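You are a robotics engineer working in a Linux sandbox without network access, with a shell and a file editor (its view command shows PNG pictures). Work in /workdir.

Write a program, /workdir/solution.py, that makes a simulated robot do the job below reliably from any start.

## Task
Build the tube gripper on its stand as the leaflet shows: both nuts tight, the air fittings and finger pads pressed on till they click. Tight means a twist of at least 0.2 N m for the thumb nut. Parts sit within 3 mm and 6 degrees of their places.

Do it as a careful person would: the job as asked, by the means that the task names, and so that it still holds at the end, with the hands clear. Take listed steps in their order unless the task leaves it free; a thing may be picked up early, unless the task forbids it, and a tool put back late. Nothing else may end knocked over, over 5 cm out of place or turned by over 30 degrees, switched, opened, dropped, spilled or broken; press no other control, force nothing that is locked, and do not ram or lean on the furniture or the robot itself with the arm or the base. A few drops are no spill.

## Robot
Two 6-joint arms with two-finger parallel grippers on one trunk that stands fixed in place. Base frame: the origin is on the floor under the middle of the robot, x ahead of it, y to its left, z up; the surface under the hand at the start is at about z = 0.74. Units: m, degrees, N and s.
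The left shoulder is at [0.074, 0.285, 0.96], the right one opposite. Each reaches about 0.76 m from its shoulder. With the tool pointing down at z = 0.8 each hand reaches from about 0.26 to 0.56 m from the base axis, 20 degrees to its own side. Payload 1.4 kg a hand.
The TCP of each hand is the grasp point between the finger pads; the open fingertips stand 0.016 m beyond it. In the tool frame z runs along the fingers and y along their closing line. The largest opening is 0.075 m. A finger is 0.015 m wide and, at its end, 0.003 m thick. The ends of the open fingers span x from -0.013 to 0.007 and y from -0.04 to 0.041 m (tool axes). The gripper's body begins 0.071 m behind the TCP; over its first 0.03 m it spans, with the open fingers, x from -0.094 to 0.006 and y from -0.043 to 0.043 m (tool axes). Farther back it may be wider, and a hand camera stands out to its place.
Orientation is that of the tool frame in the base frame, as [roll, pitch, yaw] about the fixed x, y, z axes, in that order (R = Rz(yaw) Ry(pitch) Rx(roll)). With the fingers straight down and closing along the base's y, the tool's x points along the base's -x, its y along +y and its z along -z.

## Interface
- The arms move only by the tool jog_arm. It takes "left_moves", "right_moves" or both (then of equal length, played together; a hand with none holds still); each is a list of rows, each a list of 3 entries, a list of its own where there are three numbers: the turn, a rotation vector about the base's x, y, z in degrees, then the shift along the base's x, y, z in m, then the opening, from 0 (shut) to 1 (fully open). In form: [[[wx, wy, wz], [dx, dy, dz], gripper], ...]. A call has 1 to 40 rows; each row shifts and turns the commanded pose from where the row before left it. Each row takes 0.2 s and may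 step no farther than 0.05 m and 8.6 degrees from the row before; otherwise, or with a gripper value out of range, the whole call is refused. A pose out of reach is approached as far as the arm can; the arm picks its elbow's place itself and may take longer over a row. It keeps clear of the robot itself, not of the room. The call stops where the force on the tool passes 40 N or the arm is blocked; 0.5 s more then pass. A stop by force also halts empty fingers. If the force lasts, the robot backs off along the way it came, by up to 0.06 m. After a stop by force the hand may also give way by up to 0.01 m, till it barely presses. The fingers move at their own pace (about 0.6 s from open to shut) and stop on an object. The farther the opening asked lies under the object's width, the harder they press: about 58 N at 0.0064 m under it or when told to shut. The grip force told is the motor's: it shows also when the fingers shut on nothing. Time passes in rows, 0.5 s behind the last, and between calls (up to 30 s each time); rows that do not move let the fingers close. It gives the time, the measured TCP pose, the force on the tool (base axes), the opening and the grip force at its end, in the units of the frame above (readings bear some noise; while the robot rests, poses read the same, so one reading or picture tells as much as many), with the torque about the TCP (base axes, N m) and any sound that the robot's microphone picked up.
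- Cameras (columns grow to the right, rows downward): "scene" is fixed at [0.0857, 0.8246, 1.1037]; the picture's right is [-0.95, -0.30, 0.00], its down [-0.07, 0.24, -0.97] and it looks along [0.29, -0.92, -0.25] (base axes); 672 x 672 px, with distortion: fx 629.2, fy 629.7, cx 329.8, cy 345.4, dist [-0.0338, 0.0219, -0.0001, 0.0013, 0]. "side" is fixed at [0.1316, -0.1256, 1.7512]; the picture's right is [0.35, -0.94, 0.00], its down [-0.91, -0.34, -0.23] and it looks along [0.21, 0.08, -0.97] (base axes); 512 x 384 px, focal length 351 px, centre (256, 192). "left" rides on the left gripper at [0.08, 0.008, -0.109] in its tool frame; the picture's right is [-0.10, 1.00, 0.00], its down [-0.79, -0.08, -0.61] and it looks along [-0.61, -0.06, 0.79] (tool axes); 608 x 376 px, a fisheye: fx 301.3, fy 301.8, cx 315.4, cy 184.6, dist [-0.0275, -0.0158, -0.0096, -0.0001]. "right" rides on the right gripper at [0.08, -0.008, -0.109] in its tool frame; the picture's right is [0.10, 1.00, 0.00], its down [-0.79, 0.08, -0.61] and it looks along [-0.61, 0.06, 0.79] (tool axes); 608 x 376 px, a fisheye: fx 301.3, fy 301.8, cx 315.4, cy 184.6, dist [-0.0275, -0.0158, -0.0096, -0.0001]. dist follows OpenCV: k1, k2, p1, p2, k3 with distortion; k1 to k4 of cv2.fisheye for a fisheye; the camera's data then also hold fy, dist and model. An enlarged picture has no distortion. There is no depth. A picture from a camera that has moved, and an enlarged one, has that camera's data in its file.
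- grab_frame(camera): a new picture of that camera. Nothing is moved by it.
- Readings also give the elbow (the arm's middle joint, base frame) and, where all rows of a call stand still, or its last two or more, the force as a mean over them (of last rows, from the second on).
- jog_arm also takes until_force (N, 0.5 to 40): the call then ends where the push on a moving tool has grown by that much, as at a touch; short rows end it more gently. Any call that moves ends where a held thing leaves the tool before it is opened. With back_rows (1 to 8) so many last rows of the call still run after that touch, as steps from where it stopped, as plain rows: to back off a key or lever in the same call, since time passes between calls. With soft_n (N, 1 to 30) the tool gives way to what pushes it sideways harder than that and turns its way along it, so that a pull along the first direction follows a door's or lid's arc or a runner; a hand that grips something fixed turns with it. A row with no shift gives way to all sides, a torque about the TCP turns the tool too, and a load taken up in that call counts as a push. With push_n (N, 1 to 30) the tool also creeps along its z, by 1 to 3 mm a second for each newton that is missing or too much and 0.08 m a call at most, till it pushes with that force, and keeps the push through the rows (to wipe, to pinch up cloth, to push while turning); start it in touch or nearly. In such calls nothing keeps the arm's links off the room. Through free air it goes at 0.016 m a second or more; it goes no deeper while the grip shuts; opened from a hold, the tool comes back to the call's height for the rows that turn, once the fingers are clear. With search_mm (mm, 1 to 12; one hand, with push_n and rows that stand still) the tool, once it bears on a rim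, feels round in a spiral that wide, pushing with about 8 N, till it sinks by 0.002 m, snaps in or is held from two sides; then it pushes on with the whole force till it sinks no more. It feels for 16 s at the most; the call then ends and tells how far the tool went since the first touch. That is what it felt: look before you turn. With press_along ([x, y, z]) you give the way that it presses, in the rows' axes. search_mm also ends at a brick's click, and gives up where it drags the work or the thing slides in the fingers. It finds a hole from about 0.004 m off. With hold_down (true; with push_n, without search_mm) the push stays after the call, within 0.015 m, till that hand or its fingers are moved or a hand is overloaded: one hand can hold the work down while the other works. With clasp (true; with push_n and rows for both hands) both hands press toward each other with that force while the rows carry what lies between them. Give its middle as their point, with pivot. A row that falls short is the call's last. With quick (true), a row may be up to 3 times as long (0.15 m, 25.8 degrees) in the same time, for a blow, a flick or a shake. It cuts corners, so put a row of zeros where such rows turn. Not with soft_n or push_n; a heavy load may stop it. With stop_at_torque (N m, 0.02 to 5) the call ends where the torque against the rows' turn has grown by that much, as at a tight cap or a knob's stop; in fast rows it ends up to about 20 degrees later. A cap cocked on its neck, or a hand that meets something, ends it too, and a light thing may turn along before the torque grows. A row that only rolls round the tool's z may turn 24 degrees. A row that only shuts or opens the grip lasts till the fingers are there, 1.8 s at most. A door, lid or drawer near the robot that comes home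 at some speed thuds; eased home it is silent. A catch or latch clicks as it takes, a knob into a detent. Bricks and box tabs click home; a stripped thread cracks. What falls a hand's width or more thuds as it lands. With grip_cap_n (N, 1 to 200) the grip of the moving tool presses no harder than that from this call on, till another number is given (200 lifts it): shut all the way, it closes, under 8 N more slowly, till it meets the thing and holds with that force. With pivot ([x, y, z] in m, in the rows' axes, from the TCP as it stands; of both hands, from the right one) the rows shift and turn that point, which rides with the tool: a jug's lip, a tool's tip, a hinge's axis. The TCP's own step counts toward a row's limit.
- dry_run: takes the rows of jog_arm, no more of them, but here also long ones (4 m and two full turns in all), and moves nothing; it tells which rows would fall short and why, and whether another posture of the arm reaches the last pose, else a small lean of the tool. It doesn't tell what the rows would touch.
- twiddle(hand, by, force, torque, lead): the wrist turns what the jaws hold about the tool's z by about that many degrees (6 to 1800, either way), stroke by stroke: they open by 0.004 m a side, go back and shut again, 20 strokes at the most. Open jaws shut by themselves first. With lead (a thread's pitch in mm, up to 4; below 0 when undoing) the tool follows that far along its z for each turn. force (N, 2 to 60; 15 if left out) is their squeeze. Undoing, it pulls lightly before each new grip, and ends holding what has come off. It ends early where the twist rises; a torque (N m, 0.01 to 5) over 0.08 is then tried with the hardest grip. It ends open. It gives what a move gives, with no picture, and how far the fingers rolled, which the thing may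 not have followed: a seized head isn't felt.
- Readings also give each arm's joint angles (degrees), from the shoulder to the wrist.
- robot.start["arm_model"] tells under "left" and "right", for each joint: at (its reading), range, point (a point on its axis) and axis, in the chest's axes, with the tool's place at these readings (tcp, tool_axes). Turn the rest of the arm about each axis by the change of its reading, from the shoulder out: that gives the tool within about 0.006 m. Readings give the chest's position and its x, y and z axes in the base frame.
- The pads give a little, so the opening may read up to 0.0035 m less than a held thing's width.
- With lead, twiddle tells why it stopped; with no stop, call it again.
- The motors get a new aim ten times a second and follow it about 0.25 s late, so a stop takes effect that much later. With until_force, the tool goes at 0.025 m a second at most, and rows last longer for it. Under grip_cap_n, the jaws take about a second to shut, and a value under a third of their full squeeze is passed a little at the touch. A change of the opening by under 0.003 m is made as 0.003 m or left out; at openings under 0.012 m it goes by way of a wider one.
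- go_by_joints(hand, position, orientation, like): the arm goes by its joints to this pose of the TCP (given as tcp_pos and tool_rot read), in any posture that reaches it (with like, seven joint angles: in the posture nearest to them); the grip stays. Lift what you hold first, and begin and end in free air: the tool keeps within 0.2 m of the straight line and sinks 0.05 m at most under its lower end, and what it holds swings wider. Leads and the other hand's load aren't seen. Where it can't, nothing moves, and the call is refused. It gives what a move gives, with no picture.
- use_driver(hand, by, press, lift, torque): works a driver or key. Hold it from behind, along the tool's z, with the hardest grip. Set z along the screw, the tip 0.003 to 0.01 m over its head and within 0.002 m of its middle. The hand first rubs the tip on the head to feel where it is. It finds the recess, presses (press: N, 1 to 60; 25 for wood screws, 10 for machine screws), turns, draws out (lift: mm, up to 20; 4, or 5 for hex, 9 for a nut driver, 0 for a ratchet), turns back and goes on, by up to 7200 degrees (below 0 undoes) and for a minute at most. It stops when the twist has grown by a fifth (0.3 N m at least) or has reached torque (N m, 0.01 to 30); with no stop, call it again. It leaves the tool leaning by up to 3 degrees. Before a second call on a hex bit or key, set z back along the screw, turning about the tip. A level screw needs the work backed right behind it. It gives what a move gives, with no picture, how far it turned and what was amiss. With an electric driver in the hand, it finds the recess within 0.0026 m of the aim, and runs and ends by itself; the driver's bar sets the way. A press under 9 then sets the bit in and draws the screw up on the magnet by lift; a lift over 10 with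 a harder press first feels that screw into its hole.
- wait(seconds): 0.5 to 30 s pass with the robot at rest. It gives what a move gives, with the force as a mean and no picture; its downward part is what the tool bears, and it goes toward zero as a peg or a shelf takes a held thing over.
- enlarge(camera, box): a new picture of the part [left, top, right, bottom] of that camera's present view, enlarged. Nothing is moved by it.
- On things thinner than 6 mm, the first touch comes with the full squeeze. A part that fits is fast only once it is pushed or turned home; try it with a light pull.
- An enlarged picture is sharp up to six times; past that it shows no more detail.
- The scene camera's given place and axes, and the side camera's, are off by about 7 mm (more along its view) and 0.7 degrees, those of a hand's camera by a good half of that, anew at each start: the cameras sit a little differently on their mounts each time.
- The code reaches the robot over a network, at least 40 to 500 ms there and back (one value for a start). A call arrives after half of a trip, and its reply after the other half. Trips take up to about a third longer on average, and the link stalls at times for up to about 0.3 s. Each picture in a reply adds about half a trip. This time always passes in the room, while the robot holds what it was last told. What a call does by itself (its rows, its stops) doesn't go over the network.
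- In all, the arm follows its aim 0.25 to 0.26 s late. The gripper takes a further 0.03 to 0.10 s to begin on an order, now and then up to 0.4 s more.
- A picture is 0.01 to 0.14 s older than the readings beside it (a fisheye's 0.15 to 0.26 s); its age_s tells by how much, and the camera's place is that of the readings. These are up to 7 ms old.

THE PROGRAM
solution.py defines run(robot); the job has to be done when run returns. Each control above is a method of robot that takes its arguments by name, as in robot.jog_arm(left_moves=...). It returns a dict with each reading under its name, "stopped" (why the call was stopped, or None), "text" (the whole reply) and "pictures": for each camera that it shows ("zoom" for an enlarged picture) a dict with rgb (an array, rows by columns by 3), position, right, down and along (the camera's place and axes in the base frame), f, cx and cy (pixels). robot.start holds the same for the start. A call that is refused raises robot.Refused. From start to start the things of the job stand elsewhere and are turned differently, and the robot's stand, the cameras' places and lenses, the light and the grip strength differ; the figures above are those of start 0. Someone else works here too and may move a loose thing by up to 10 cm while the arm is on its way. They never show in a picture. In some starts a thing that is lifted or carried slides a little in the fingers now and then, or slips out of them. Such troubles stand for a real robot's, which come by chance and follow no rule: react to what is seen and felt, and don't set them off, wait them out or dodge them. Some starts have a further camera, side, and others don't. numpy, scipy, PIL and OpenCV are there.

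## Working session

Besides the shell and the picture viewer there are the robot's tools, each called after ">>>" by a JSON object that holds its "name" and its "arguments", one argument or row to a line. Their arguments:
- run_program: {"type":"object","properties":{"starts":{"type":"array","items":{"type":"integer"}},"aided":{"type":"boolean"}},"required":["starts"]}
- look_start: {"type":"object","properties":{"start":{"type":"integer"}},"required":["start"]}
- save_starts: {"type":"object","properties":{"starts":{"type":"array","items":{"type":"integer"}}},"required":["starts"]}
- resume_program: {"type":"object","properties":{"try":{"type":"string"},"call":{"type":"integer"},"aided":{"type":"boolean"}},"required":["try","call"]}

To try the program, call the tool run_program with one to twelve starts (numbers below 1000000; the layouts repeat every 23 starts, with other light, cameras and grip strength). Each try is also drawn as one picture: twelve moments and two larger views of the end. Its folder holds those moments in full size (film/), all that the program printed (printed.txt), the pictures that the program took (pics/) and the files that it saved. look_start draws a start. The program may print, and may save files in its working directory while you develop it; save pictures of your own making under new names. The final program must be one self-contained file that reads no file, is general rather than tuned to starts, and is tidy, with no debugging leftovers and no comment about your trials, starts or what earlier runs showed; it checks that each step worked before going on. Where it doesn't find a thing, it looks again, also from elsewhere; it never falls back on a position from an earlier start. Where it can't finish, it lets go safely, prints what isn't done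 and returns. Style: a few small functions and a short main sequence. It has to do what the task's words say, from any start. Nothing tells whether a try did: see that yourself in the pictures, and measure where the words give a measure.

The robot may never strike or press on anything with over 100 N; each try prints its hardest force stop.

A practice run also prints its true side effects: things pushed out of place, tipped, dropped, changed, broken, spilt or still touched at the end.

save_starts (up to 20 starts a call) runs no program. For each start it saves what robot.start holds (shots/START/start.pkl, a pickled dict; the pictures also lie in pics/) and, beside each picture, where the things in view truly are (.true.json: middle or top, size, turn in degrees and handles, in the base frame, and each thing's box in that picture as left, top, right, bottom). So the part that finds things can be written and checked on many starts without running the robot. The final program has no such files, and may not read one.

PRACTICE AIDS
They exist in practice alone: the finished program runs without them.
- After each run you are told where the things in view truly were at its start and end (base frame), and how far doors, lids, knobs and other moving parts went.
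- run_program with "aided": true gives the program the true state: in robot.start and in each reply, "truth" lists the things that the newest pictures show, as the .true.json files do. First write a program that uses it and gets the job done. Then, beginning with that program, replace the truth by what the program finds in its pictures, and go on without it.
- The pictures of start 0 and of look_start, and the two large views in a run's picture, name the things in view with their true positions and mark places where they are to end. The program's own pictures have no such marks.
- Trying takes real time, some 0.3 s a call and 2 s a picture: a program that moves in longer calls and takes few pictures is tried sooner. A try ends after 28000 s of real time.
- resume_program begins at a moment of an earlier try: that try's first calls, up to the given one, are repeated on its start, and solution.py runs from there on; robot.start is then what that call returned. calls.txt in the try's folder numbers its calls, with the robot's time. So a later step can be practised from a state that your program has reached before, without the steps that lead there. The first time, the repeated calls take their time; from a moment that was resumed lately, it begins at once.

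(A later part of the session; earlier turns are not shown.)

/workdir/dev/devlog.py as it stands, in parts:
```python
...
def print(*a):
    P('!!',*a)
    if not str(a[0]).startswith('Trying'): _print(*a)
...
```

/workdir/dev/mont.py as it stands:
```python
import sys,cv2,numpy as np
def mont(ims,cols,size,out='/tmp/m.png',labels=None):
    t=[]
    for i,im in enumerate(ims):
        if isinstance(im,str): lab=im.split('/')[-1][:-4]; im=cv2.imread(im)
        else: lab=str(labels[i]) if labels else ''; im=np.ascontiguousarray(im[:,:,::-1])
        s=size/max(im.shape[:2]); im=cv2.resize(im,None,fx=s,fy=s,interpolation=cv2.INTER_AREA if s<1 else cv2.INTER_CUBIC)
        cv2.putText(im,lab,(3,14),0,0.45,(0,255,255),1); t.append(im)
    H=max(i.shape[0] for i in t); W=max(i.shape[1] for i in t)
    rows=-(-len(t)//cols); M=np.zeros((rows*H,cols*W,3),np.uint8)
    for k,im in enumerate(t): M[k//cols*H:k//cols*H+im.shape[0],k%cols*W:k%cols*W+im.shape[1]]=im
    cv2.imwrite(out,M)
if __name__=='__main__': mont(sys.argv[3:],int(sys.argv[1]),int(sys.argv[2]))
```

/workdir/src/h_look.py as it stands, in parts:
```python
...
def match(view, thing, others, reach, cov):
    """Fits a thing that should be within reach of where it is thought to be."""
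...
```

>>> {"name": "run_program", "arguments": {
  "starts": [0,2,7,8,10,12,14,16,3,9,13,18]
}}

```text
start 0: the program ran to its end; ended at 542 s after 261 calls; force stops 0; side effects: none; picture: runs/036_start0/film.png
truly, at the start (base frame, m): gripper stand middle [0.416, 0.0, 0.782], turned -89.0 degrees; spacer plate middle [0.238, 0.156, 0.756], turned -87.0 degrees; gripper body middle [0.406, 0.265, 0.81], turned -9.0 degrees; dowel pin middle [0.244, -0.126, 0.766], turned -75.0 degrees; jaw sensor middle [0.427, -0.135, 0.772], turned -89.0 degrees; gripper finger middle [0.456, -0.218, 0.767], turned 114.0 degrees; dowel pin middle [0.472, -0.125, 0.766], turned -111.0 degrees; jaw sensor middle [0.428, -0.18, 0.772], turned -89.0 degrees; gripper finger middle [0.246, -0.181, 0.767], turned 126.0 degrees; thumb nut middle [0.562, -0.2, 0.752], turned 111.0 degrees; red air fitting middle [0.518, 0.017, 0.757], turned -127.0 degrees; finger pad middle [0.319, -0.224, 0.758], turned 30.0 degrees; thumb nut middle [0.552, -0.259, 0.758], turned 7.0 degrees; blue air fitting middle [0.508, -0.107, 0.757], turned -63.0 degrees; finger pad middle [0.268, -0.01, 0.758], turned 122.0 degrees; beige kit board middle [0.391, 0.0, 0.752], turned -89.0 degrees
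truly, at the end (base frame, m): gripper stand middle [0.416, 0.0, 0.782], turned -89.0 degrees; spacer plate middle [0.238, 0.156, 0.756], turned -87.0 degrees; gripper body middle [0.406, 0.265, 0.81], turned -9.0 degrees; dowel pin middle [0.437, 0.037, 0.785], turned 121.0 degrees; jaw sensor middle [0.427, -0.135, 0.772], turned -89.0 degrees; gripper finger middle [0.456, -0.218, 0.767], turned 114.0 degrees; dowel pin middle [0.472, -0.125, 0.766], turned -111.0 degrees; jaw sensor middle [0.428, -0.18, 0.772], turned -89.0 degrees; gripper finger middle [0.246, -0.181, 0.767], turned 126.0 degrees; thumb nut middle [0.562, -0.2, 0.752], turned 112.0 degrees; red air fitting middle [0.519, 0.016, 0.758], turned -47.0 degrees; finger pad middle [0.319, -0.224, 0.758], turned 29.0 degrees; thumb nut middle [0.552, -0.259, 0.758], turned 7.0 degrees; blue air fitting middle [0.522, -0.079, 0.758], turned 11.0 degrees; finger pad middle [0.268, -0.01, 0.758], turned 121.0 degrees; label feeder middle [0.521, -0.385, 0.777], turned -90.0 degrees
truly, parts that move: brown mailer left front ear turns from 90 (shut) to 0 (open) degrees: -0 at the start, -0 to -0 on the way, -0 at the end
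DevStop too many failures. Done 1

start 2: the program ran to its end; ended at 482 s after 266 calls; force stops 0; side effects: none; picture: runs/036_start2/film.png
truly, at the start (base frame, m): gripper stand middle [0.346, 0.262, 0.782], turned 3.0 degrees; spacer plate middle [0.28, 0.485, 0.761], turned 132.0 degrees; gripper body middle [0.51, 0.472, 0.81], turned 97.0 degrees; dowel pin middle [0.378, 0.153, 0.766], turned -167.0 degrees; jaw sensor middle [0.425, 0.084, 0.772], turned -89.0 degrees; gripper finger middle [0.407, 0.391, 0.767], turned 108.0 degrees; dowel pin middle [0.329, -0.026, 0.766], turned -12.0 degrees; jaw sensor middle [0.426, 0.039, 0.772], turned -89.0 degrees; gripper finger middle [0.293, 0.122, 0.767], turned 156.0 degrees; thumb nut middle [0.508, 0.242, 0.758], turned 125.0 degrees; red air fitting middle [0.285, -0.009, 0.757], turned -159.0 degrees; finger pad middle [0.5, -0.092, 0.75], turned -89.0 degrees; thumb nut middle [0.503, 0.124, 0.758], turned 117.0 degrees; blue air fitting middle [0.556, 0.256, 0.751], turned 28.0 degrees; finger pad middle [0.525, 0.076, 0.758], turned -35.0 degrees; beige kit board middle [0.387, 0.218, 0.752], turned -89.0 degrees
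truly, at the end (base frame, m): gripper stand middle [0.346, 0.262, 0.782], turned 3.0 degrees; spacer plate middle [0.28, 0.485, 0.761], turned 132.0 degrees; gripper body middle [0.51, 0.472, 0.81], turned 97.0 degrees; dowel pin middle [0.378, 0.153, 0.766], turned -167.0 degrees; jaw sensor middle [0.425, 0.084, 0.772], turned -89.0 degrees; gripper finger middle [0.407, 0.391, 0.767], turned 108.0 degrees; dowel pin middle [0.309, 0.281, 0.785], turned 159.0 degrees; jaw sensor middle [0.426, 0.039, 0.772], turned -89.0 degrees; gripper finger middle [0.293, 0.122, 0.767], turned 156.0 degrees; thumb nut middle [0.508, 0.242, 0.758], turned 125.0 degrees; red air fitting middle [0.285, -0.008, 0.757], turned -159.0 degrees; finger pad middle [0.5, -0.092, 0.75], turned -89.0 degrees; thumb nut middle [0.505, 0.206, 0.758], turned 142.0 degrees; blue air fitting middle [0.556, 0.256, 0.751], turned 28.0 degrees; finger pad middle [0.525, 0.076, 0.758], turned -35.0 degrees; green lead middle [0.539, 0.595, 0.743]
truly, parts that move: brown mailer front wall turns from 90 (shut) to 0 (open) degrees: 0 at the start, 0 to 0 on the way, 0 at the end; brown mailer left outer wall turns from 90 (shut) to 0 (open) degrees: 0 at the start, 0 to 0 on the way, 0 at the end
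DevStop too many failures. Done 1

start 7: the program ran to its end; ended at 1702 s after 917 calls; force stops 0; side effects: none; picture: runs/036_start7/film.png
truly, at the start (base frame, m): gripper stand middle [0.36, 0.061, 0.782], turned 166.0 degrees; spacer plate middle [0.35, 0.302, 0.764], turned -46.0 degrees; gripper body middle [0.57, 0.248, 0.81], turned 151.0 degrees; dowel pin middle [0.374, -0.246, 0.756], turned 64.0 degrees; jaw sensor middle [0.467, -0.074, 0.772], turned -89.0 degrees; gripper finger middle [0.301, 0.189, 0.767], turned -88.0 degrees; dowel pin middle [0.51, 0.143, 0.766], turned 19.0 degrees; jaw sensor middle [0.468, -0.119, 0.772], turned -89.0 degrees; gripper finger middle [0.379, 0.18, 0.767], turned 66.0 degrees; thumb nut middle [0.602, -0.14, 0.752], turned 16.0 degrees; red air fitting middle [0.602, 0.087, 0.759], turned -6.0 degrees; finger pad middle [0.364, -0.137, 0.758], turned 106.0 degrees; thumb nut middle [0.41, -0.061, 0.758], turned 107.0 degrees; blue air fitting middle [0.473, -0.169, 0.757], turned 107.0 degrees; finger pad middle [0.562, 0.022, 0.758], turned 101.0 degrees; beige kit board middle [0.43, 0.06, 0.752], turned -89.0 degrees
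truly, at the end (base frame, m): gripper stand middle [0.36, 0.061, 0.782], turned 166.0 degrees; spacer plate middle [0.358, 0.052, 0.787], turned 166.0 degrees; gripper body middle [0.359, 0.058, 0.853], turned 166.0 degrees; dowel pin middle [0.32, 0.05, 0.785], turned 99.0 degrees; jaw sensor middle [0.335, 0.026, 0.845], turned -16.0 degrees; gripper finger middle [0.376, 0.048, 0.886], turned -14.0 degrees; dowel pin middle [0.39, 0.033, 0.785], turned -25.0 degrees; jaw sensor middle [0.366, 0.018, 0.845], turned -13.0 degrees; gripper finger middle [0.341, 0.057, 0.886], turned -14.0 degrees; thumb nut middle [0.297, 0.067, 0.808], turned -63.0 degrees; red air fitting middle [0.383, 0.087, 0.848], turned 1.0 degrees; finger pad middle [0.376, 0.048, 0.913], turned 166.0 degrees; thumb nut middle [0.418, 0.037, 0.808], turned -131.0 degrees; blue air fitting middle [0.352, 0.095, 0.848], turned 72.0 degrees; finger pad middle [0.341, 0.056, 0.915], turned 166.0 degrees; brown mailer left front ear middle [0.318, -0.505, 0.741], turned to -0.0 degrees (shut 90.0, open 0.0)
truly, parts that move: brown mailer left front ear turns from 90 (shut) to 0 (open) degrees: -0 at the start, -0 to -0 on the way, -0 at the end; brown mailer left inner wall turns from 90 (shut) to 0 (open) degrees: 0 at the start, 0 to 0 on the way, 0 at the end
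The gripper is built.

start 8: the program ran to its end; ended at 569 s after 272 calls; force stops 0; side effects: none; picture: runs/036_start8/film.png
truly, at the start (base frame, m): gripper stand middle [0.477, 0.103, 0.782], turned -92.0 degrees; spacer plate middle [0.305, 0.316, 0.756], turned -71.0 degrees; gripper body middle [0.554, 0.325, 0.81], turned 156.0 degrees; dowel pin middle [0.521, -0.124, 0.766], turned -157.0 degrees; jaw sensor middle [0.482, -0.032, 0.772], turned -92.0 degrees; gripper finger middle [0.299, 0.189, 0.767], turned -70.0 degrees; dowel pin middle [0.595, 0.09, 0.766], turned 144.0 degrees; jaw sensor middle [0.481, -0.077, 0.772], turned -92.0 degrees; gripper finger middle [0.291, 0.008, 0.767], turned -86.0 degrees; thumb nut middle [0.328, -0.077, 0.758], turned 143.0 degrees; red air fitting middle [0.339, 0.061, 0.757], turned 172.0 degrees; finger pad middle [0.358, 0.154, 0.758], turned -116.0 degrees; thumb nut middle [0.476, -0.207, 0.75], turned -165.0 degrees; blue air fitting middle [0.407, -0.16, 0.757], turned 158.0 degrees; finger pad middle [0.268, 0.113, 0.75], turned -155.0 degrees; brown mailer left front ear middle [0.318, -0.455, 0.741], turned to -0.0 degrees (shut 90.0, open 0.0)
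truly, at the end (base frame, m): gripper stand middle [0.477, 0.103, 0.782], turned -92.0 degrees; spacer plate middle [0.305, 0.316, 0.756], turned -71.0 degrees; gripper body middle [0.554, 0.325, 0.81], turned 156.0 degrees; dowel pin middle [0.521, -0.124, 0.766], turned -157.0 degrees; jaw sensor middle [0.482, -0.032, 0.772], turned -92.0 degrees; gripper finger middle [0.299, 0.189, 0.767], turned -70.0 degrees; dowel pin middle [0.499, 0.139, 0.785], turned -138.0 degrees; jaw sensor middle [0.481, -0.077, 0.772], turned -92.0 degrees; gripper finger middle [0.291, 0.008, 0.767], turned -86.0 degrees; thumb nut middle [0.328, -0.077, 0.758], turned 143.0 degrees; red air fitting middle [0.339, 0.062, 0.758], turned 93.0 degrees; finger pad middle [0.358, 0.154, 0.758], turned -116.0 degrees; thumb nut middle [0.476, -0.207, 0.75], turned -165.0 degrees; blue air fitting middle [0.407, -0.16, 0.758], turned 79.0 degrees; finger pad middle [0.261, 0.063, 0.75], turned -156.0 degrees; beige kit board middle [0.452, 0.104, 0.752], turned -92.0 degrees
truly, parts that move: brown mailer left front ear turns from 90 (shut) to 0 (open) degrees: -0 at the start, -0 to -0 on the way, -0 at the end
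DevStop too many failures. Done 1

start 10: the program ran to its end; ended at 2407 s after 1239 calls; force stops 1, the hardest at 40 N; side effects: none; picture: runs/036_start10/film.png
truly, at the start (base frame, m): gripper stand middle [0.468, 0.197, 0.782], turned -92.0 degrees; spacer plate middle [0.364, 0.372, 0.763], turned 160.0 degrees; gripper body middle [0.52, 0.422, 0.81], turned 80.0 degrees; dowel pin middle [0.312, 0.191, 0.766], turned -31.0 degrees; jaw sensor middle [0.473, 0.061, 0.772], turned -92.0 degrees; gripper finger middle [0.311, 0.032, 0.767], turned 10.0 degrees; dowel pin middle [0.384, -0.117, 0.744], turned 174.0 degrees; jaw sensor middle [0.472, 0.016, 0.772], turned -92.0 degrees; gripper finger middle [0.282, 0.131, 0.767], turned 160.0 degrees; thumb nut middle [0.356, -0.064, 0.758], turned 167.0 degrees; red air fitting middle [0.583, -0.052, 0.757], turned -102.0 degrees; finger pad middle [0.348, 0.145, 0.758], turned 109.0 degrees; thumb nut middle [0.573, 0.138, 0.758], turned 66.0 degrees; blue air fitting middle [0.447, 0.006, 0.757], turned 3.0 degrees; finger pad middle [0.629, 0.17, 0.75], turned -30.0 degrees; brown mailer left front ear middle [0.318, -0.355, 0.741], turned to -0.0 degrees (shut 90.0, open 0.0)
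truly, at the end (base frame, m): gripper stand middle [0.468, 0.197, 0.782], turned -92.0 degrees; spacer plate middle [0.478, 0.196, 0.787], turned -92.0 degrees; gripper body middle [0.472, 0.196, 0.853], turned -92.0 degrees; dowel pin middle [0.491, 0.232, 0.785], turned -81.0 degrees; jaw sensor middle [0.509, 0.179, 0.845], turned -92.0 degrees; gripper finger middle [0.311, 0.032, 0.767], turned 10.0 degrees; dowel pin middle [0.488, 0.16, 0.785], turned -166.0 degrees; jaw sensor middle [0.51, 0.211, 0.845], turned -91.0 degrees; gripper finger middle [0.282, 0.131, 0.767], turned 160.0 degrees; thumb nut middle [0.476, 0.134, 0.808], turned 138.0 degrees; red air fitting middle [0.439, 0.213, 0.848], turned 77.0 degrees; finger pad middle [0.348, 0.145, 0.758], turned 109.0 degrees; thumb nut middle [0.481, 0.258, 0.808], turned -114.0 degrees; blue air fitting middle [0.438, 0.181, 0.848], turned -109.0 degrees; finger pad middle [0.629, 0.17, 0.75], turned -30.0 degrees; beige kit board middle [0.443, 0.198, 0.752], turned -92.0 degrees
truly, parts that move: brown mailer left front ear turns from 90 (shut) to 0 (open) degrees: -0 at the start, -0 to -0 on the way, -0 at the end; brown mailer front wall turns from 90 (shut) to 0 (open) degrees: 0 at the start, 0 to 0 on the way, 0 at the end; brown mailer left inner wall turns from 90 (shut) to 0 (open) degrees: 0 at the start, 0 to 0 on the way, 0 at the end
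DevStop too long. Done 9

start 12: the program ran to its end; ended at 2477 s after 1493 calls; force stops 0; side effects: none; picture: runs/036_start12/film.png
truly, at the start (base frame, m): gripper stand middle [0.433, 0.181, 0.782], turned -87.0 degrees; spacer plate middle [0.318, 0.47, 0.756], turned -180.0 degrees; gripper body middle [0.462, 0.387, 0.81], turned -87.0 degrees; dowel pin middle [0.279, 0.147, 0.766], turned 48.0 degrees; jaw sensor middle [0.45, 0.046, 0.772], turned -87.0 degrees; gripper finger middle [0.285, 0.257, 0.767], turned 110.0 degrees; dowel pin middle [0.55, -0.021, 0.766], turned 120.0 degrees; jaw sensor middle [0.452, 0.001, 0.772], turned -87.0 degrees; gripper finger middle [0.546, 0.129, 0.767], turned 130.0 degrees; thumb nut middle [0.467, -0.091, 0.758], turned -76.0 degrees; red air fitting middle [0.295, -0.073, 0.757], turned 81.0 degrees; finger pad middle [0.23, 0.199, 0.75], turned -169.0 degrees; thumb nut middle [0.321, 0.066, 0.758], turned 65.0 degrees; blue air fitting middle [0.384, -0.116, 0.757], turned -171.0 degrees; finger pad middle [0.552, -0.081, 0.758], turned -175.0 degrees; brown mailer left front ear middle [0.268, -0.405, 0.741], turned to -0.0 degrees (shut 90.0, open 0.0)
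truly, at the end (base frame, m): gripper stand middle [0.434, 0.181, 0.782], turned -87.0 degrees; spacer plate middle [0.443, 0.182, 0.787], turned -87.0 degrees; gripper body middle [0.437, 0.181, 0.853], turned -88.0 degrees; dowel pin middle [0.456, 0.146, 0.785], turned 145.0 degrees; jaw sensor middle [0.473, 0.199, 0.845], turned -87.0 degrees; gripper finger middle [0.285, 0.258, 0.767], turned 110.0 degrees; dowel pin middle [0.453, 0.218, 0.785], turned 103.0 degrees; jaw sensor middle [0.475, 0.167, 0.845], turned -87.0 degrees; gripper finger middle [0.546, 0.129, 0.767], turned 130.0 degrees; thumb nut middle [0.446, 0.12, 0.808], turned -94.0 degrees; red air fitting middle [0.402, 0.195, 0.849], turned 146.0 degrees; finger pad middle [0.23, 0.199, 0.75], turned -169.0 degrees; thumb nut middle [0.441, 0.244, 0.808], turned 51.0 degrees; blue air fitting middle [0.404, 0.163, 0.848], turned -146.0 degrees; finger pad middle [0.552, -0.08, 0.758], turned -172.0 degrees; beige kit board middle [0.408, 0.18, 0.752], turned -87.0 degrees
truly, parts that move: brown mailer left front ear turns from 90 (shut) to 0 (open) degrees: -0 at the start, -0 to -0 on the way, -0 at the end; brown mailer left outer wall turns from 90 (shut) to 0 (open) degrees: 0 at the start, 0 to 0 on the way, 0 at the end
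DevStop too long. Done 9

start 14: the program ran to its end; ended at 1381 s after 677 calls; force stops 0; side effects: none; picture: runs/036_start14/film.png
truly, at the start (base frame, m): gripper stand middle [0.462, 0.067, 0.782], turned -89.0 degrees; spacer plate middle [0.36, 0.35, 0.759], turned 47.0 degrees; gripper body middle [0.652, 0.199, 0.798], turned -96.0 degrees; dowel pin middle [0.378, 0.177, 0.766], turned -16.0 degrees; jaw sensor middle [0.474, -0.068, 0.772], turned -89.0 degrees; gripper finger middle [0.361, 0.115, 0.767], turned 111.0 degrees; dowel pin middle [0.419, -0.099, 0.766], turned 162.0 degrees; jaw sensor middle [0.475, -0.113, 0.772], turned -89.0 degrees; gripper finger middle [0.574, -0.064, 0.767], turned 94.0 degrees; thumb nut middle [0.36, 0.036, 0.758], turned 84.0 degrees; red air fitting middle [0.61, -0.092, 0.751], turned -74.0 degrees; finger pad middle [0.291, 0.047, 0.758], turned -145.0 degrees; thumb nut middle [0.266, -0.152, 0.753], turned 89.0 degrees; blue air fitting middle [0.586, -0.197, 0.757], turned -92.0 degrees; finger pad middle [0.588, 0.068, 0.758], turned -123.0 degrees; brown mailer left front ear middle [0.318, -0.505, 0.741], turned to -0.0 degrees (shut 90.0, open 0.0)
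truly, at the end (base frame, m): gripper stand middle [0.462, 0.067, 0.782], turned -89.0 degrees; spacer plate middle [0.473, 0.067, 0.787], turned -89.0 degrees; gripper body middle [0.466, 0.066, 0.853], turned -89.0 degrees; dowel pin middle [0.483, 0.103, 0.785], turned -93.0 degrees; jaw sensor middle [0.503, 0.083, 0.845], turned -89.0 degrees; gripper finger middle [0.361, 0.115, 0.767], turned 111.0 degrees; dowel pin middle [0.484, 0.031, 0.785], turned 179.0 degrees; jaw sensor middle [0.434, 0.281, 0.754], turned 120.0 degrees; gripper finger middle [0.574, -0.064, 0.767], turned 94.0 degrees; thumb nut middle [0.472, 0.129, 0.808], turned -179.0 degrees; red air fitting middle [0.612, -0.092, 0.75], turned -83.0 degrees; finger pad middle [0.291, 0.047, 0.758], turned -142.0 degrees; thumb nut middle [0.473, 0.005, 0.808], turned -66.0 degrees; blue air fitting middle [0.586, -0.197, 0.757], turned -92.0 degrees; finger pad middle [0.588, 0.068, 0.758], turned -119.0 degrees; green lead middle [0.589, 0.445, 0.743]
truly, parts that move: brown mailer left front ear turns from 90 (shut) to 0 (open) degrees: -0 at the start, -0 to -0 on the way, -0 at the end; brown mailer left inner wall turns from 90 (shut) to 0 (open) degrees: 0 at the start, 0 to 0 on the way, 0 at the end
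DevStop too many failures. Done 7

start 16: the program ran to its end; ended at 1924 s after 1049 calls; force stops 0; side effects: none; picture: runs/036_start16/film.png
truly, at the start (base frame, m): gripper stand middle [0.422, 0.115, 0.782], turned -93.0 degrees; spacer plate middle [0.273, 0.366, 0.756], turned 78.0 degrees; gripper body middle [0.614, 0.032, 0.798], turned -94.0 degrees; dowel pin middle [0.555, 0.312, 0.766], turned -106.0 degrees; jaw sensor middle [0.425, -0.02, 0.772], turned -93.0 degrees; gripper finger middle [0.238, 0.104, 0.767], turned -84.0 degrees; dowel pin middle [0.456, -0.167, 0.766], turned -144.0 degrees; jaw sensor middle [0.423, -0.065, 0.772], turned -93.0 degrees; gripper finger middle [0.225, 0.152, 0.757], turned -139.0 degrees; thumb nut middle [0.265, -0.149, 0.758], turned 100.0 degrees; red air fitting middle [0.301, 0.118, 0.757], turned -94.0 degrees; finger pad middle [0.298, 0.027, 0.758], turned 76.0 degrees; thumb nut middle [0.378, -0.172, 0.758], turned 99.0 degrees; blue air fitting middle [0.32, -0.021, 0.757], turned -56.0 degrees; finger pad middle [0.273, -0.029, 0.758], turned -174.0 degrees; beige kit board middle [0.397, 0.116, 0.752], turned -93.0 degrees
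truly, at the end (base frame, m): gripper stand middle [0.422, 0.115, 0.782], turned -93.0 degrees; spacer plate middle [0.431, 0.114, 0.787], turned -93.0 degrees; gripper body middle [0.426, 0.114, 0.853], turned -93.0 degrees; jaw sensor middle [0.464, 0.128, 0.845], turned -93.0 degrees; gripper finger middle [0.433, 0.132, 0.886], turned 87.0 degrees; dowel pin middle [0.441, 0.078, 0.785], turned -41.0 degrees; jaw sensor middle [0.462, 0.097, 0.845], turned -93.0 degrees; gripper finger middle [0.431, 0.096, 0.886], turned 87.0 degrees; thumb nut middle [0.429, 0.052, 0.808], turned -113.0 degrees; red air fitting middle [0.393, 0.131, 0.848], turned 156.0 degrees; finger pad middle [0.431, 0.096, 0.913], turned 88.0 degrees; thumb nut middle [0.435, 0.176, 0.808], turned -5.0 degrees; blue air fitting middle [0.391, 0.1, 0.848], turned 143.0 degrees; finger pad middle [0.433, 0.132, 0.915], turned 85.0 degrees; brown mailer left front ear middle [0.268, -0.455, 0.741], turned to -0.0 degrees (shut 90.0, open 0.0); brown mailer front wall middle [0.267, -0.59, 0.741], turned to 0.0 degrees (shut 90.0, open 0.0)
truly, parts that move: brown mailer left front ear turns from 90 (shut) to 0 (open) degrees: -0 at the start, -0 to -0 on the way, -0 at the end; brown mailer left wall top turns from 90 (shut) to 0 (open) degrees: 0 at the start, 0 to 0 on the way, 0 at the end; brown mailer left inner wall turns from 90 (shut) to 0 (open) degrees: 0 at the start, 0 to 0 on the way, 0 at the end; brown mailer front wall turns from 90 (shut) to 0 (open) degrees: 0 at the start, 0 to 0 on the way, 0 at the end
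The gripper is built.

start 3: the program ran to its end; ended at 2219 s after 1333 calls; force stops 0; side effects: none; picture: runs/036_start3/film.png
truly, at the start (base frame, m): gripper stand middle [0.527, 0.102, 0.782], turned 9.0 degrees; spacer plate middle [0.367, 0.383, 0.761], turned -164.0 degrees; gripper body middle [0.554, 0.311, 0.81], turned -29.0 degrees; dowel pin middle [0.599, -0.091, 0.766], turned 128.0 degrees; jaw sensor middle [0.48, -0.025, 0.772], turned -92.0 degrees; gripper finger middle [0.425, -0.12, 0.767], turned 93.0 degrees; dowel pin middle [0.315, 0.066, 0.766], turned 107.0 degrees; jaw sensor middle [0.478, -0.07, 0.772], turned -92.0 degrees; gripper finger middle [0.353, -0.148, 0.767], turned -33.0 degrees; thumb nut middle [0.613, -0.053, 0.752], turned 48.0 degrees; red air fitting middle [0.275, 0.044, 0.75], turned 138.0 degrees; finger pad middle [0.309, 0.122, 0.758], turned -146.0 degrees; thumb nut middle [0.275, -0.032, 0.753], turned -134.0 degrees; blue air fitting middle [0.439, -0.176, 0.757], turned 37.0 degrees; finger pad middle [0.575, -0.1, 0.758], turned 59.0 degrees; beige kit board middle [0.45, 0.111, 0.752], turned -92.0 degrees
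truly, at the end (base frame, m): gripper stand middle [0.482, 0.161, 0.782], turned 56.0 degrees; spacer plate middle [0.473, 0.165, 0.787], turned 56.0 degrees; gripper body middle [0.478, 0.162, 0.853], turned 56.0 degrees; jaw sensor middle [0.456, 0.196, 0.845], turned -124.0 degrees; gripper finger middle [0.463, 0.15, 0.886], turned -125.0 degrees; dowel pin middle [0.484, 0.202, 0.785], turned 43.0 degrees; jaw sensor middle [0.438, 0.17, 0.845], turned -123.0 degrees; gripper finger middle [0.483, 0.181, 0.886], turned 56.0 degrees; thumb nut middle [0.439, 0.115, 0.808], turned 5.0 degrees; red air fitting middle [0.497, 0.13, 0.848], turned -53.0 degrees; finger pad middle [0.473, 0.166, 0.871], turned -124.0 degrees; thumb nut middle [0.508, 0.218, 0.808], turned -83.0 degrees; blue air fitting middle [0.515, 0.157, 0.848], turned 71.0 degrees; finger pad middle [0.389, -0.155, 0.758], turned 82.0 degrees; sample label middle [0.536, -0.285, 0.815], turned -90.0 degrees; label feeder middle [0.571, -0.285, 0.777], turned -90.0 degrees
truly, parts that move: brown mailer left front ear turns from 90 (shut) to 0 (open) degrees: -0 at the start, -0 to -0 on the way, -0 at the end; brown mailer left inner wall turns from 90 (shut) to 0 (open) degrees: 0 at the start, 0 to 0 on the way, 0 at the end
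DevStop too many failures. Done 13

start 9: the program ran to its end; ended at 1170 s after 628 calls; force stops 0; side effects: none; picture: runs/036_start9/film.png
truly, at the start (base frame, m): gripper stand middle [0.539, 0.215, 0.781], turned 164.0 degrees; spacer plate middle [0.304, 0.392, 0.756], turned 60.0 degrees; gripper body middle [0.56, 0.41, 0.81], turned -34.0 degrees; dowel pin middle [0.524, 0.042, 0.766], turned 73.0 degrees; jaw sensor middle [0.442, 0.014, 0.772], turned -93.0 degrees; gripper finger middle [0.283, 0.024, 0.767], turned 139.0 degrees; dowel pin middle [0.518, 0.079, 0.766], turned -87.0 degrees; jaw sensor middle [0.439, -0.031, 0.772], turned -93.0 degrees; gripper finger middle [0.224, 0.206, 0.75], turned -103.0 degrees; thumb nut middle [0.432, -0.138, 0.758], turned 179.0 degrees; red air fitting middle [0.273, -0.117, 0.757], turned 16.0 degrees; finger pad middle [0.304, 0.238, 0.758], turned 36.0 degrees; thumb nut middle [0.459, -0.093, 0.758], turned 30.0 degrees; blue air fitting middle [0.254, 0.072, 0.757], turned -27.0 degrees; finger pad middle [0.337, -0.112, 0.758], turned 68.0 degrees; beige kit board middle [0.414, 0.15, 0.752], turned -93.0 degrees
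truly, at the end (base frame, m): gripper stand middle [0.477, 0.199, 0.782], turned 126.0 degrees; spacer plate middle [0.468, 0.193, 0.787], turned 126.0 degrees; gripper body middle [0.473, 0.196, 0.853], turned 126.0 degrees; dowel pin middle [0.438, 0.215, 0.785], turned 96.0 degrees; jaw sensor middle [0.441, 0.014, 0.772], turned -93.0 degrees; gripper finger middle [0.283, 0.024, 0.767], turned 139.0 degrees; dowel pin middle [0.481, 0.157, 0.785], turned -156.0 degrees; jaw sensor middle [0.439, -0.031, 0.772], turned -93.0 degrees; gripper finger middle [0.224, 0.206, 0.75], turned -103.0 degrees; thumb nut middle [0.432, 0.243, 0.808], turned 124.0 degrees; red air fitting middle [0.273, -0.116, 0.758], turned 95.0 degrees; finger pad middle [0.332, 0.299, 0.758], turned 24.0 degrees; thumb nut middle [0.505, 0.143, 0.808], turned 68.0 degrees; blue air fitting middle [0.254, 0.071, 0.758], turned -106.0 degrees; finger pad middle [0.337, -0.112, 0.758], turned 80.0 degrees; beige kit board middle [0.414, 0.15, 0.752], turned -93.0 degrees
truly, parts that move: brown mailer left front ear turns from 90 (shut) to 0 (open) degrees: -0 at the start, -0 to -0 on the way, -0 at the end; brown mailer left outer wall turns from 90 (shut) to 0 (open) degrees: 0 at the start, 0 to 0 on the way, 0 at the end
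DevStop too many failures. Done 6

start 13: the program ran to its end; ended at 1843 s after 974 calls; force stops 0; side effects: none; picture: runs/036_start13/film.png
truly, at the start (base frame, m): gripper stand middle [0.497, 0.021, 0.782], turned -90.0 degrees; spacer plate middle [0.347, 0.003, 0.756], turned -102.0 degrees; gripper body middle [0.657, 0.218, 0.807], turned 123.0 degrees; dowel pin middle [0.617, -0.185, 0.766], turned 159.0 degrees; jaw sensor middle [0.506, -0.114, 0.772], turned -90.0 degrees; gripper finger middle [0.433, -0.167, 0.767], turned -75.0 degrees; dowel pin middle [0.371, -0.245, 0.766], turned 167.0 degrees; jaw sensor middle [0.505, -0.159, 0.772], turned -90.0 degrees; gripper finger middle [0.462, -0.261, 0.767], turned -119.0 degrees; thumb nut middle [0.647, -0.081, 0.753], turned -91.0 degrees; red air fitting middle [0.651, 0.017, 0.747], turned -18.0 degrees; finger pad middle [0.507, 0.143, 0.758], turned -40.0 degrees; thumb nut middle [0.511, -0.203, 0.758], turned -130.0 degrees; blue air fitting middle [0.644, -0.278, 0.747], turned 26.0 degrees; finger pad middle [0.405, 0.004, 0.758], turned 174.0 degrees; sample label middle [0.586, -0.385, 0.815], turned -90.0 degrees
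truly, at the end (base frame, m): gripper stand middle [0.434, 0.073, 0.782], turned -142.0 degrees; spacer plate middle [0.44, 0.065, 0.787], turned -142.0 degrees; gripper body middle [0.436, 0.071, 0.853], turned -142.0 degrees; dowel pin middle [0.475, 0.079, 0.785], turned 151.0 degrees; jaw sensor middle [0.446, 0.032, 0.845], turned -142.0 degrees; gripper finger middle [0.433, -0.167, 0.767], turned -75.0 degrees; dowel pin middle [0.419, 0.035, 0.785], turned 66.0 degrees; jaw sensor middle [0.472, 0.051, 0.845], turned -142.0 degrees; gripper finger middle [0.461, -0.261, 0.767], turned -119.0 degrees; thumb nut middle [0.489, 0.103, 0.808], turned 66.0 degrees; red air fitting middle [0.671, 0.004, 0.747], turned 169.0 degrees; finger pad middle [0.359, 0.3, 0.758], turned -30.0 degrees; thumb nut middle [0.392, 0.027, 0.808], turned -76.0 degrees; blue air fitting middle [0.644, -0.278, 0.747], turned 26.0 degrees; finger pad middle [0.415, -0.118, 0.758], turned 178.0 degrees; tube gripper leaflet middle [0.86, -0.076, 0.873], turned -87.0 degrees
truly, parts that move: brown mailer left front ear turns from 90 (shut) to 0 (open) degrees: -0 at the start, -0 to -0 on the way, -0 at the end; brown mailer left inner wall turns from 90 (shut) to 0 (open) degrees: 0 at the start, 0 to 0 on the way, 0 at the end
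DevStop too many failures. Done 8

start 18: the program ran to its end; ended at 2534 s after 1280 calls; force stops 1, the hardest at 40 N; side effects: none; picture: runs/036_start18/film.png
truly, at the start (base frame, m): gripper stand middle [0.564, -0.002, 0.781], turned -12.0 degrees; spacer plate middle [0.342, 0.31, 0.76], turned 10.0 degrees; gripper body middle [0.581, 0.236, 0.81], turned -44.0 degrees; dowel pin middle [0.26, 0.074, 0.744], turned 88.0 degrees; jaw sensor middle [0.471, -0.099, 0.772], turned -90.0 degrees; gripper finger middle [0.377, -0.315, 0.757], turned -76.0 degrees; dowel pin middle [0.311, -0.143, 0.766], turned 58.0 degrees; jaw sensor middle [0.47, -0.144, 0.772], turned -90.0 degrees; gripper finger middle [0.334, 0.176, 0.767], turned 139.0 degrees; thumb nut middle [0.334, 0.02, 0.758], turned 27.0 degrees; red air fitting middle [0.587, 0.129, 0.757], turned 95.0 degrees; finger pad middle [0.566, -0.241, 0.758], turned 61.0 degrees; thumb nut middle [0.286, -0.081, 0.758], turned -129.0 degrees; blue air fitting middle [0.343, -0.035, 0.757], turned 92.0 degrees; finger pad middle [0.329, 0.12, 0.758], turned 67.0 degrees; beige kit board middle [0.436, 0.036, 0.752], turned -90.0 degrees
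truly, at the end (base frame, m): gripper stand middle [0.479, 0.07, 0.782], turned 59.0 degrees; spacer plate middle [0.47, 0.075, 0.787], turned 59.0 degrees; gripper body middle [0.475, 0.072, 0.853], turned 59.0 degrees; dowel pin middle [0.48, 0.112, 0.785], turned -75.0 degrees; jaw sensor middle [0.452, 0.105, 0.845], turned -121.0 degrees; gripper finger middle [0.377, -0.315, 0.757], turned -76.0 degrees; dowel pin middle [0.443, 0.05, 0.785], turned 82.0 degrees; jaw sensor middle [0.435, 0.078, 0.845], turned -121.0 degrees; gripper finger middle [0.334, 0.176, 0.767], turned 139.0 degrees; thumb nut middle [0.503, 0.128, 0.808], turned 168.0 degrees; red air fitting middle [0.496, 0.041, 0.848], turned -89.0 degrees; finger pad middle [0.566, -0.242, 0.758], turned 80.0 degrees; thumb nut middle [0.438, 0.022, 0.808], turned -175.0 degrees; blue air fitting middle [0.341, -0.01, 0.757], turned -157.0 degrees; finger pad middle [0.328, 0.12, 0.758], turned 87.0 degrees; beige kit board middle [0.435, 0.036, 0.752], turned -90.0 degrees
truly, parts that move: brown mailer left front ear turns from 90 (shut) to 0 (open) degrees: -0 at the start, -0 to -0 on the way, -0 at the end
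DevStop too long. Done 9
```

```bash
cd /workdir; cat > dev/sf.py <<'E'
import sys,glob,re
for d in sorted(glob.glob(f'/workdir/runs/{sys.argv[1]}_*'),key=lambda d:int(d.split('start')[1])):
    out=[]
    for l in open(d+'/log.txt'):
        m=re.match(r'\[(\d+) (\d+)s c(\d+)\] (.*)',l)
        if not m: continue
        x=m[4]
        if x.startswith('!!'): out.append('<%s:%s>'%(m[1],x[3:].replace('Trying again: ','').replace('the ','')[:44]))
        elif x.startswith('DONE'): out.append(x.split()[1][:3]+x.split()[-1][:-1])
        elif x.startswith('CHECK surveyed'): out.append('sv'+m[2])
        elif x.startswith('- haul'): out.append('HAUL')
        elif x.startswith('- press'): out.append('P')
        elif x.startswith('- survey'): out.append('S')
    print(d.split('start')[1]+':',' '.join(out))
E
python dev/sf.py 036
```

```text
0: S sv352 dow57 <205:fingers missed dowel> <216:fingers missed dowel> <225:dowel is not where it was> S <261:no grip gets dowel to its place> <261:no grip gets dowel to its place> <261:DevStop too many failures. Done 1>
2: S sv414 dow52 <266:no grip gets dowel to its place> <266:no grip gets dowel to its place> <266:no grip gets dowel to its place> <266:no grip gets dowel to its place> <266:no grip gets dowel to its place> <266:DevStop too many failures. Done 1>
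3: S sv310 HAUL dow51 dow47 spa36 bod74 nut220 <471:left arm stopped: stopped in row 5 (left han> S <495:right arm stopped: stopped in row 1 (right h> S nut476 sen40 sen36 red94 blu94 fin42 fin38 pad90 <999:right arm stopped: stopped in row 3 (right h> <1050:right arm stopped: stopped in row 3 (right h> <1102:right arm stopped: stopped in row 3 (right h> <1194:right arm stopped: stopped in row 3 (right h> S <1320:right arm stopped: stopped in row 3 (right h> <1333:DevStop too many failures. Done 13>
7: S sv384 dow55 dow144 spa81 bod46 nut206 nut299 sen47 sen44 red101 blu56 fin41 fin41 pad82 pad68 <915:The gripper is built.>
8: S sv522 dow47 <272:no grip gets dowel to its place> <272:no grip gets dowel to its place> <272:no grip gets dowel to its place> <272:no grip gets dowel to its place> <272:no grip gets dowel to its place> <272:DevStop too many failures. Done 1>
9: S sv344 HAUL dow44 dow42 spa64 bod70 nut194 nut274 <580:fingers missed sensor> <590:fingers do not get down beside sensor> <602:fingers do not get down beside sensor> <614:fingers do not get down beside sensor> <626:fingers do not get down beside sensor> <628:DevStop too many failures. Done 6>
10: S sv331 dow50 dow85 spa47 S <453:no body is to be seen> S <565:left arm stopped: stopped in row 4 (left han> S <705:no body is to be seen> S <846:left arm stopped: stopped in row 4 (left han> S bod1148 nut203 nut272 sen50 sen36 red102 <1194:fingers do not get down beside blue fitting> <1202:left arm stopped: stopped in row 2 (left han> <1239:DevStop too long. Done 9>
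12: S sv424 dow53 dow52 spa50 bod46 nut201 nut220 <562:sensor does not go in> sen209 <621:sensor is not where it was> S sen142 <824:red fitting does not go in> <959:red fitting does not go in> red430 <1129:blue fitting does not go in> <1265:blue fitting does not go in> <1400:blue fitting does not go in> <1493:DevStop too long. Done 9>
13: S sv387 HAUL dow44 dow45 spa46 bod77 nut517 nut250 sen76 sen69 <816:fingers do not get down beside red fitting> <927:red fitting does not go in> <958:fingers do not get down beside red fitting> <963:a pose is beyond left arm's reach> <972:fingers do not get down beside red fitting> <974:DevStop too many failures. Done 8>
14: S sv384 dow47 dow65 spa46 bod77 nut235 nut280 <565:fingers missed sensor> sen183 <633:fingers missed sensor> <643:fingers missed sensor> <657:fingers missed sensor> <666:fingers missed sensor> <677:fingers missed sensor> <677:DevStop too many failures. Done 7>
16: S sv407 dow53 dow47 spa47 bod76 nut218 nut223 <500:sensor has slid too far in fingers> <527:sensor is not where it was> <542:sensor is not where it was> S sen153 <668:fingers missed sensor> sen227 red68 blu81 fin45 fin50 P pad128 pad94 <1047:The gripper is built.>
18: S sv447 HAUL dow58 dow130 spa46 bod86 nut220 nut526 sen46 sen44 red108 <987:blue fitting does not go in> <1125:blue fitting does not go in> <1156:left arm stopped: stopped in row 2 (left han> <1269:blue fitting does not go in> <1280:DevStop too long. Done 9>
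```

```bash
cd /workdir/runs; grep -n "dowel" 036_start0/log.txt | grep -v "False" | tail -22 | cut -c1-210; echo; grep "dowel" 036_start2/log.txt | grep -v False | head -5 | cut -c1-200;  echo; grep "dowel" 036_start8/log.txt | grep -v False | head -5 | cut -c1-200
```

```text
28:[180 391s c139]    hold dowel v 54 sup 0.82 col 1.00 turn [-0.1  0.1 -0. ] shift [-0.1  0.   0.1]
34:[195 410s c141] sighted dowel [-0.  -0.4  0.  -0.2  0.   0.8]
35:[195 410s c141] DONE dowel failures 0 57s
36:[195 410s c141] CHECK step 1 dowel 195
38:[195 410s c144] plan dowel [ 544. -236.  758.] right skew [-0. -0. -0.] w 8 open 24.0 24.0 tilt 13.0 15.0 q [  7.  59.  63.  54. -14. -80.] [ 48.  37. 105.  23. -11. -39.] ('stage', array([316., -15., 754.])
40:[199 423s c145]    obs dowel v 57 sup 0.49 col 1.00 turn [ 0.1 -2.   0. ] shift [3.4 4.3 1.3]
42:[205 430s c145] !! Trying again: the fingers missed the dowel
44:[205 430s c149] plan dowel [ 547. -231.  759.] right skew [ 0.  0. -0.] w 8 open 24.0 24.0 tilt 15.0 15.0 q [  7.  60.  61.  55. -16. -81.] [ 48.  37. 105.  23. -11. -39.] ('stage', array([316., -15., 754.])
46:[208 437s c150]    obs dowel v 58 sup 0.51 col 1.00 turn [ 0.5 -3.5 -0.6] shift [-0.3  6.5 -6.9]
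48:[216 446s c150] !! Trying again: the fingers missed the dowel
50:[216 446s c153] plan dowel [ 547. -225.  752.] right skew [ 0.  0. -0.] w 8 open 25.5 24.0 tilt 12.0 15.0 q [  7.  61.  60.  58.  10. 100.] [ 27.  29. 120.  21.  11.  58.] ('stage', array([ 367., -151.,  754
52:[219 457s c154]    obs dowel v 59 sup 0.34 col 1.00 turn [ 0.  0. -0.] shift [0. 0. 0.]
55:[225 466s c156] !! Trying again: the dowel is not where it was
57:[237 491s c164] inspect dowel True v 65 [ 546.5 -235.3  760.3] moved 16.9 tilt 81.0 sup 0.42 col 1.00 credit 0.17
59:[237 491s c166] plan dowel [ 546. -235.  760.] right skew [-0.  0.  0.] w 8 open 24.0 24.0 tilt 36.0 45.0 q [ 16.  67.  49.  70.  34. 106.] [ 56.  50.  95.  28.  43. -95.] final
61:[240 498s c166]    obs dowel v 66 sup 0.41 col 1.00 turn [-0.  0.  0.] shift [0. 0. 0.]
62:[249 515s c171] inspect dowel True v 69 [ 548.9 -235.6  754.1] moved 6.7 tilt 92.0 sup 0.45 col 1.00 credit 0.18
63:[249 515s c175] plan dowel [ 549. -236.  754.] right skew [0. 0. 0.] w 8 open 24.0 24.0 tilt 2.0 0.0 q [ 4. 62. 59. 57.  1. 96.] [ 23.  35. 112.  31.  -2.  54.] ('stage', array([ 367., -151.,  754.]), np.flo
65:[252 524s c175]    obs dowel v 70 sup 0.40 col 1.00 turn [0. 0. 0.] shift [0. 0. 0.]
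66:[261 542s c182] inspect dowel True v 73 [ 552.7 -234.1  747. ] moved 8.2 tilt 90.0 sup 0.33 col 1.00 credit -0.02
68:[261 542s c185] !! Trying again: no grip gets the dowel to its place
71:[261 542s c189] !! Trying again: no grip gets the dowel to its place

[159 294s c111] inspect dowel True v 50 [326.  -25.9 769. ] moved 11.8 tilt 1.0 sup 0.86 col 1.00 credit 0.47
[227 414s c131] inspect dowel True v 70 [457.8 593.3 745.4] moved 13.0 tilt 86.0 sup 0.44 col 1.00 credit 0.19
[227 414s c131] CHECK step 0 dowel 227
[227 414s c144] plan dowel [326. -26. 769.] left skew [-0.  0. -0.] w 8 open 24.0 24.0 tilt 1.0 0.0 q [-56.  42.  92.  45.   4.  90.] [  1.  19. 127.  35.   3. -21.] final
[230 438s c145]    obs dowel v 71 sup 0.71 col 1.00 turn [ 0.7 -0.6 -1.8] shift [-1.2  0.4 -0. ]

[163 366s c132] inspect dowel True v 50 [588.6 114.6 767.9] moved 9.4 tilt 0.0 sup 0.84 col 1.00 credit 0.39
[237 522s c157] inspect dowel True v 72 [486.4 511.4 737.5] moved 5.0 tilt 88.0 sup 0.47 col 1.00 credit 0.22
[237 522s c157] CHECK step 0 dowel 237
[237 522s c162] plan dowel [589. 115. 768.] left skew [-0. -0. -0.] w 8 open 24.0 24.0 tilt 30.0 30.0 q [-20.  57.  66.  24.  12.  25.] [-27.  37.  98.  21. -25. -50.] final
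[240 534s c162]    obs dowel v 73 sup 0.85 col 1.00 turn [ 1.2  0.8 -3.5] shift [-1.4 -1.2  1.2]
```

```bash
cd /workdir/runs; for s in 0 2 8; do grep "inspect dowel" 036_start$s/log.txt | head -14 | cut -d' ' -f5- | cut -c1-100; echo; done; for s in 3 7 9 10 12 13 14 16 18; do echo $s $(grep -c "inspect dowel False" 036_start$s/log.txt) $(grep "inspect dowel True" 036_start$s/log.txt | sed 's/.*tilt//' | tr '\n' ';'); done
```

```text
dowel True v 49 [ 233.9 -128.8  767.6] moved 2.9 tilt 0.0 sup 0.84 col 1.00 credit 0.39
dowel True v 50 [ 544.  -235.7  757.5] moved 7.4 tilt 92.0 sup 0.48 col 1.00 credit 0.23
dowel False v 61 [ 552.3 -234.4  747.4] moved 11.8 tilt 92.0 sup 0.47 col 1.00 credit -0.69
dowel True v 65 [ 546.5 -235.3  760.3] moved 16.9 tilt 81.0 sup 0.42 col 1.00 credit 0.17
dowel True v 69 [ 548.9 -235.6  754.1] moved 6.7 tilt 92.0 sup 0.45 col 1.00 credit 0.18
dowel True v 73 [ 552.7 -234.1  747. ] moved 8.2 tilt 90.0 sup 0.33 col 1.00 credit -0.02

dowel True v 50 [326.  -25.9 769. ] moved 11.8 tilt 1.0 sup 0.86 col 1.00 credit 0.47
dowel False v 51 [379.  150.4 759.4] moved 0.0 tilt 86.0 sup 0.24 col 1.00 credit -1.44
dowel False v 52 [467.9 534.4 748.9] moved 0.0 tilt 96.0 sup 0.26 col 1.00 credit 0.01
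dowel False v 62 [ 448.2 -175.2  747.6] moved 0.0 tilt 91.0 sup 0.01 col 1.00 credit -1.40
dowel False v 63 [376.7 154.3 763.2] moved 0.0 tilt 1.0 sup 0.79 col 1.00 credit -0.66
dowel False v 64 [ 447.3 -163.5  740.4] moved 0.0 tilt 90.0 sup 0.00 col 1.00 credit -1.34
dowel False v 65 [481.  570.1 749.7] moved 0.0 tilt 90.0 sup 0.39 col 1.00 credit -0.25
dowel False v 66 [ 448.7 -145.6  743.8] moved 0.0 tilt 90.0 sup 0.01 col 1.00 credit -1.59
dowel False v 67 [456.7 528.3 766.2] moved 0.0 tilt 5.0 sup 0.37 col 1.00 credit -0.08
dowel False v 68 [242.8  36.3 750.6] moved 0.0 tilt 93.0 sup 0.50 col 1.00 credit -0.19
dowel True v 70 [457.8 593.3 745.4] moved 13.0 tilt 86.0 sup 0.44 col 1.00 credit 0.19
dowel True v 79 [460.6 599.2 738.2] moved 9.8 tilt 83.0 sup 0.46 col 1.00 credit 0.21

dowel True v 50 [588.6 114.6 767.9] moved 9.4 tilt 0.0 sup 0.84 col 1.00 credit 0.39
dowel False v 51 [ 453.6 -190.8  744.9] moved 0.0 tilt 90.0 sup 0.19 col 1.00 credit -0.06
dowel False v 52 [ 580.7 -174.   757.9] moved 0.0 tilt 1.0 sup 0.19 col 1.00 credit -1.26
dowel False v 64 [521.  -96.7 759.1] moved 0.0 tilt 2.0 sup 0.35 col 1.00 credit -0.41
dowel False v 65 [ 518.7 -110.1  773. ] moved 0.0 tilt 3.0 sup 0.81 col 1.00 credit -0.16
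dowel False v 66 [662.3 269.  741. ] moved 0.0 tilt 88.0 sup 0.66 col 1.00 credit -0.09
dowel False v 69 [275.  -11.9 748.4] moved 7.0 tilt 99.0 sup 0.32 col 1.00 credit -0.70
dowel False v 70 [284.3 408.6 743.8] moved 0.0 tilt 92.0 sup 0.52 col 1.00 credit -1.49
dowel True v 72 [486.4 511.4 737.5] moved 5.0 tilt 88.0 sup 0.47 col 1.00 credit 0.22

3 1 8.0 sup 0.46 col 1.00 credit -0.34; 1.0 sup 0.78 col 1.00 credit 0.33;
7 2 0.0 sup 0.84 col 1.00 credit 0.39; 0.0 sup 0.73 col 1.00 credit 0.28;
9 0 0.0 sup 0.82 col 1.00 credit 0.37; 0.0 sup 0.83 col 1.00 credit 0.38; 0.0 sup 0.85 col 1.00 credit 0.40;
10 0 0.0 sup 0.81 col 1.00 credit 0.36; 89.0 sup 0.77 col 1.00 credit 0.35; 84.0 sup 0.72 col 1.00 credit 0.47;
12 0 1.0 sup 0.82 col 1.00 credit 0.37; 0.0 sup 0.82 col 1.00 credit 0.37;
13 0 0.0 sup 0.85 col 1.00 credit 0.40; 1.0 sup 0.81 col 1.00 credit 0.36;
14 1 0.0 sup 0.81 col 1.00 credit 0.37; 0.0 sup 0.82 col 1.00 credit 0.40; 0.0 sup 0.81 col 1.00 credit 0.52;
16 2 0.0 sup 0.82 col 1.00 credit 0.37; 0.0 sup 0.85 col 1.00 credit 0.40;
18 8 2.0 sup 0.78 col 1.00 credit 0.33; 93.0 sup 0.75 col 1.00 credit 0.40;
```

```bash
cd /workdir/runs; rm -f /tmp/m.png; python ../dev/mont.py 4 330 036_start2/s/051_* 036_start2/s/063_* 036_start8/s/065_* 036_start8/s/064_* 036_start0/s/050_* 036_start2/s/070_* 036_start8/s/072_* $(ls 036_start3/s/*_dowel.jpg | grep -v obs | head -1); grep "inspect dowel" 036_start3/log.txt | cut -c1-130
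```

```text
[159 295s c101] inspect dowel True v 49 [604.1 -84.3 769.5] moved 11.6 tilt 8.0 sup 0.46 col 1.00 credit -0.34
[163 305s c102] inspect dowel False v 50 [670.7 278.  764.1] moved 0.0 tilt 5.0 sup 0.32 col 1.00 credit -0.13
[166 310s c103] inspect dowel True v 51 [314.   71.3 766.5] moved 0.6 tilt 1.0 sup 0.78 col 1.00 credit 0.33
```

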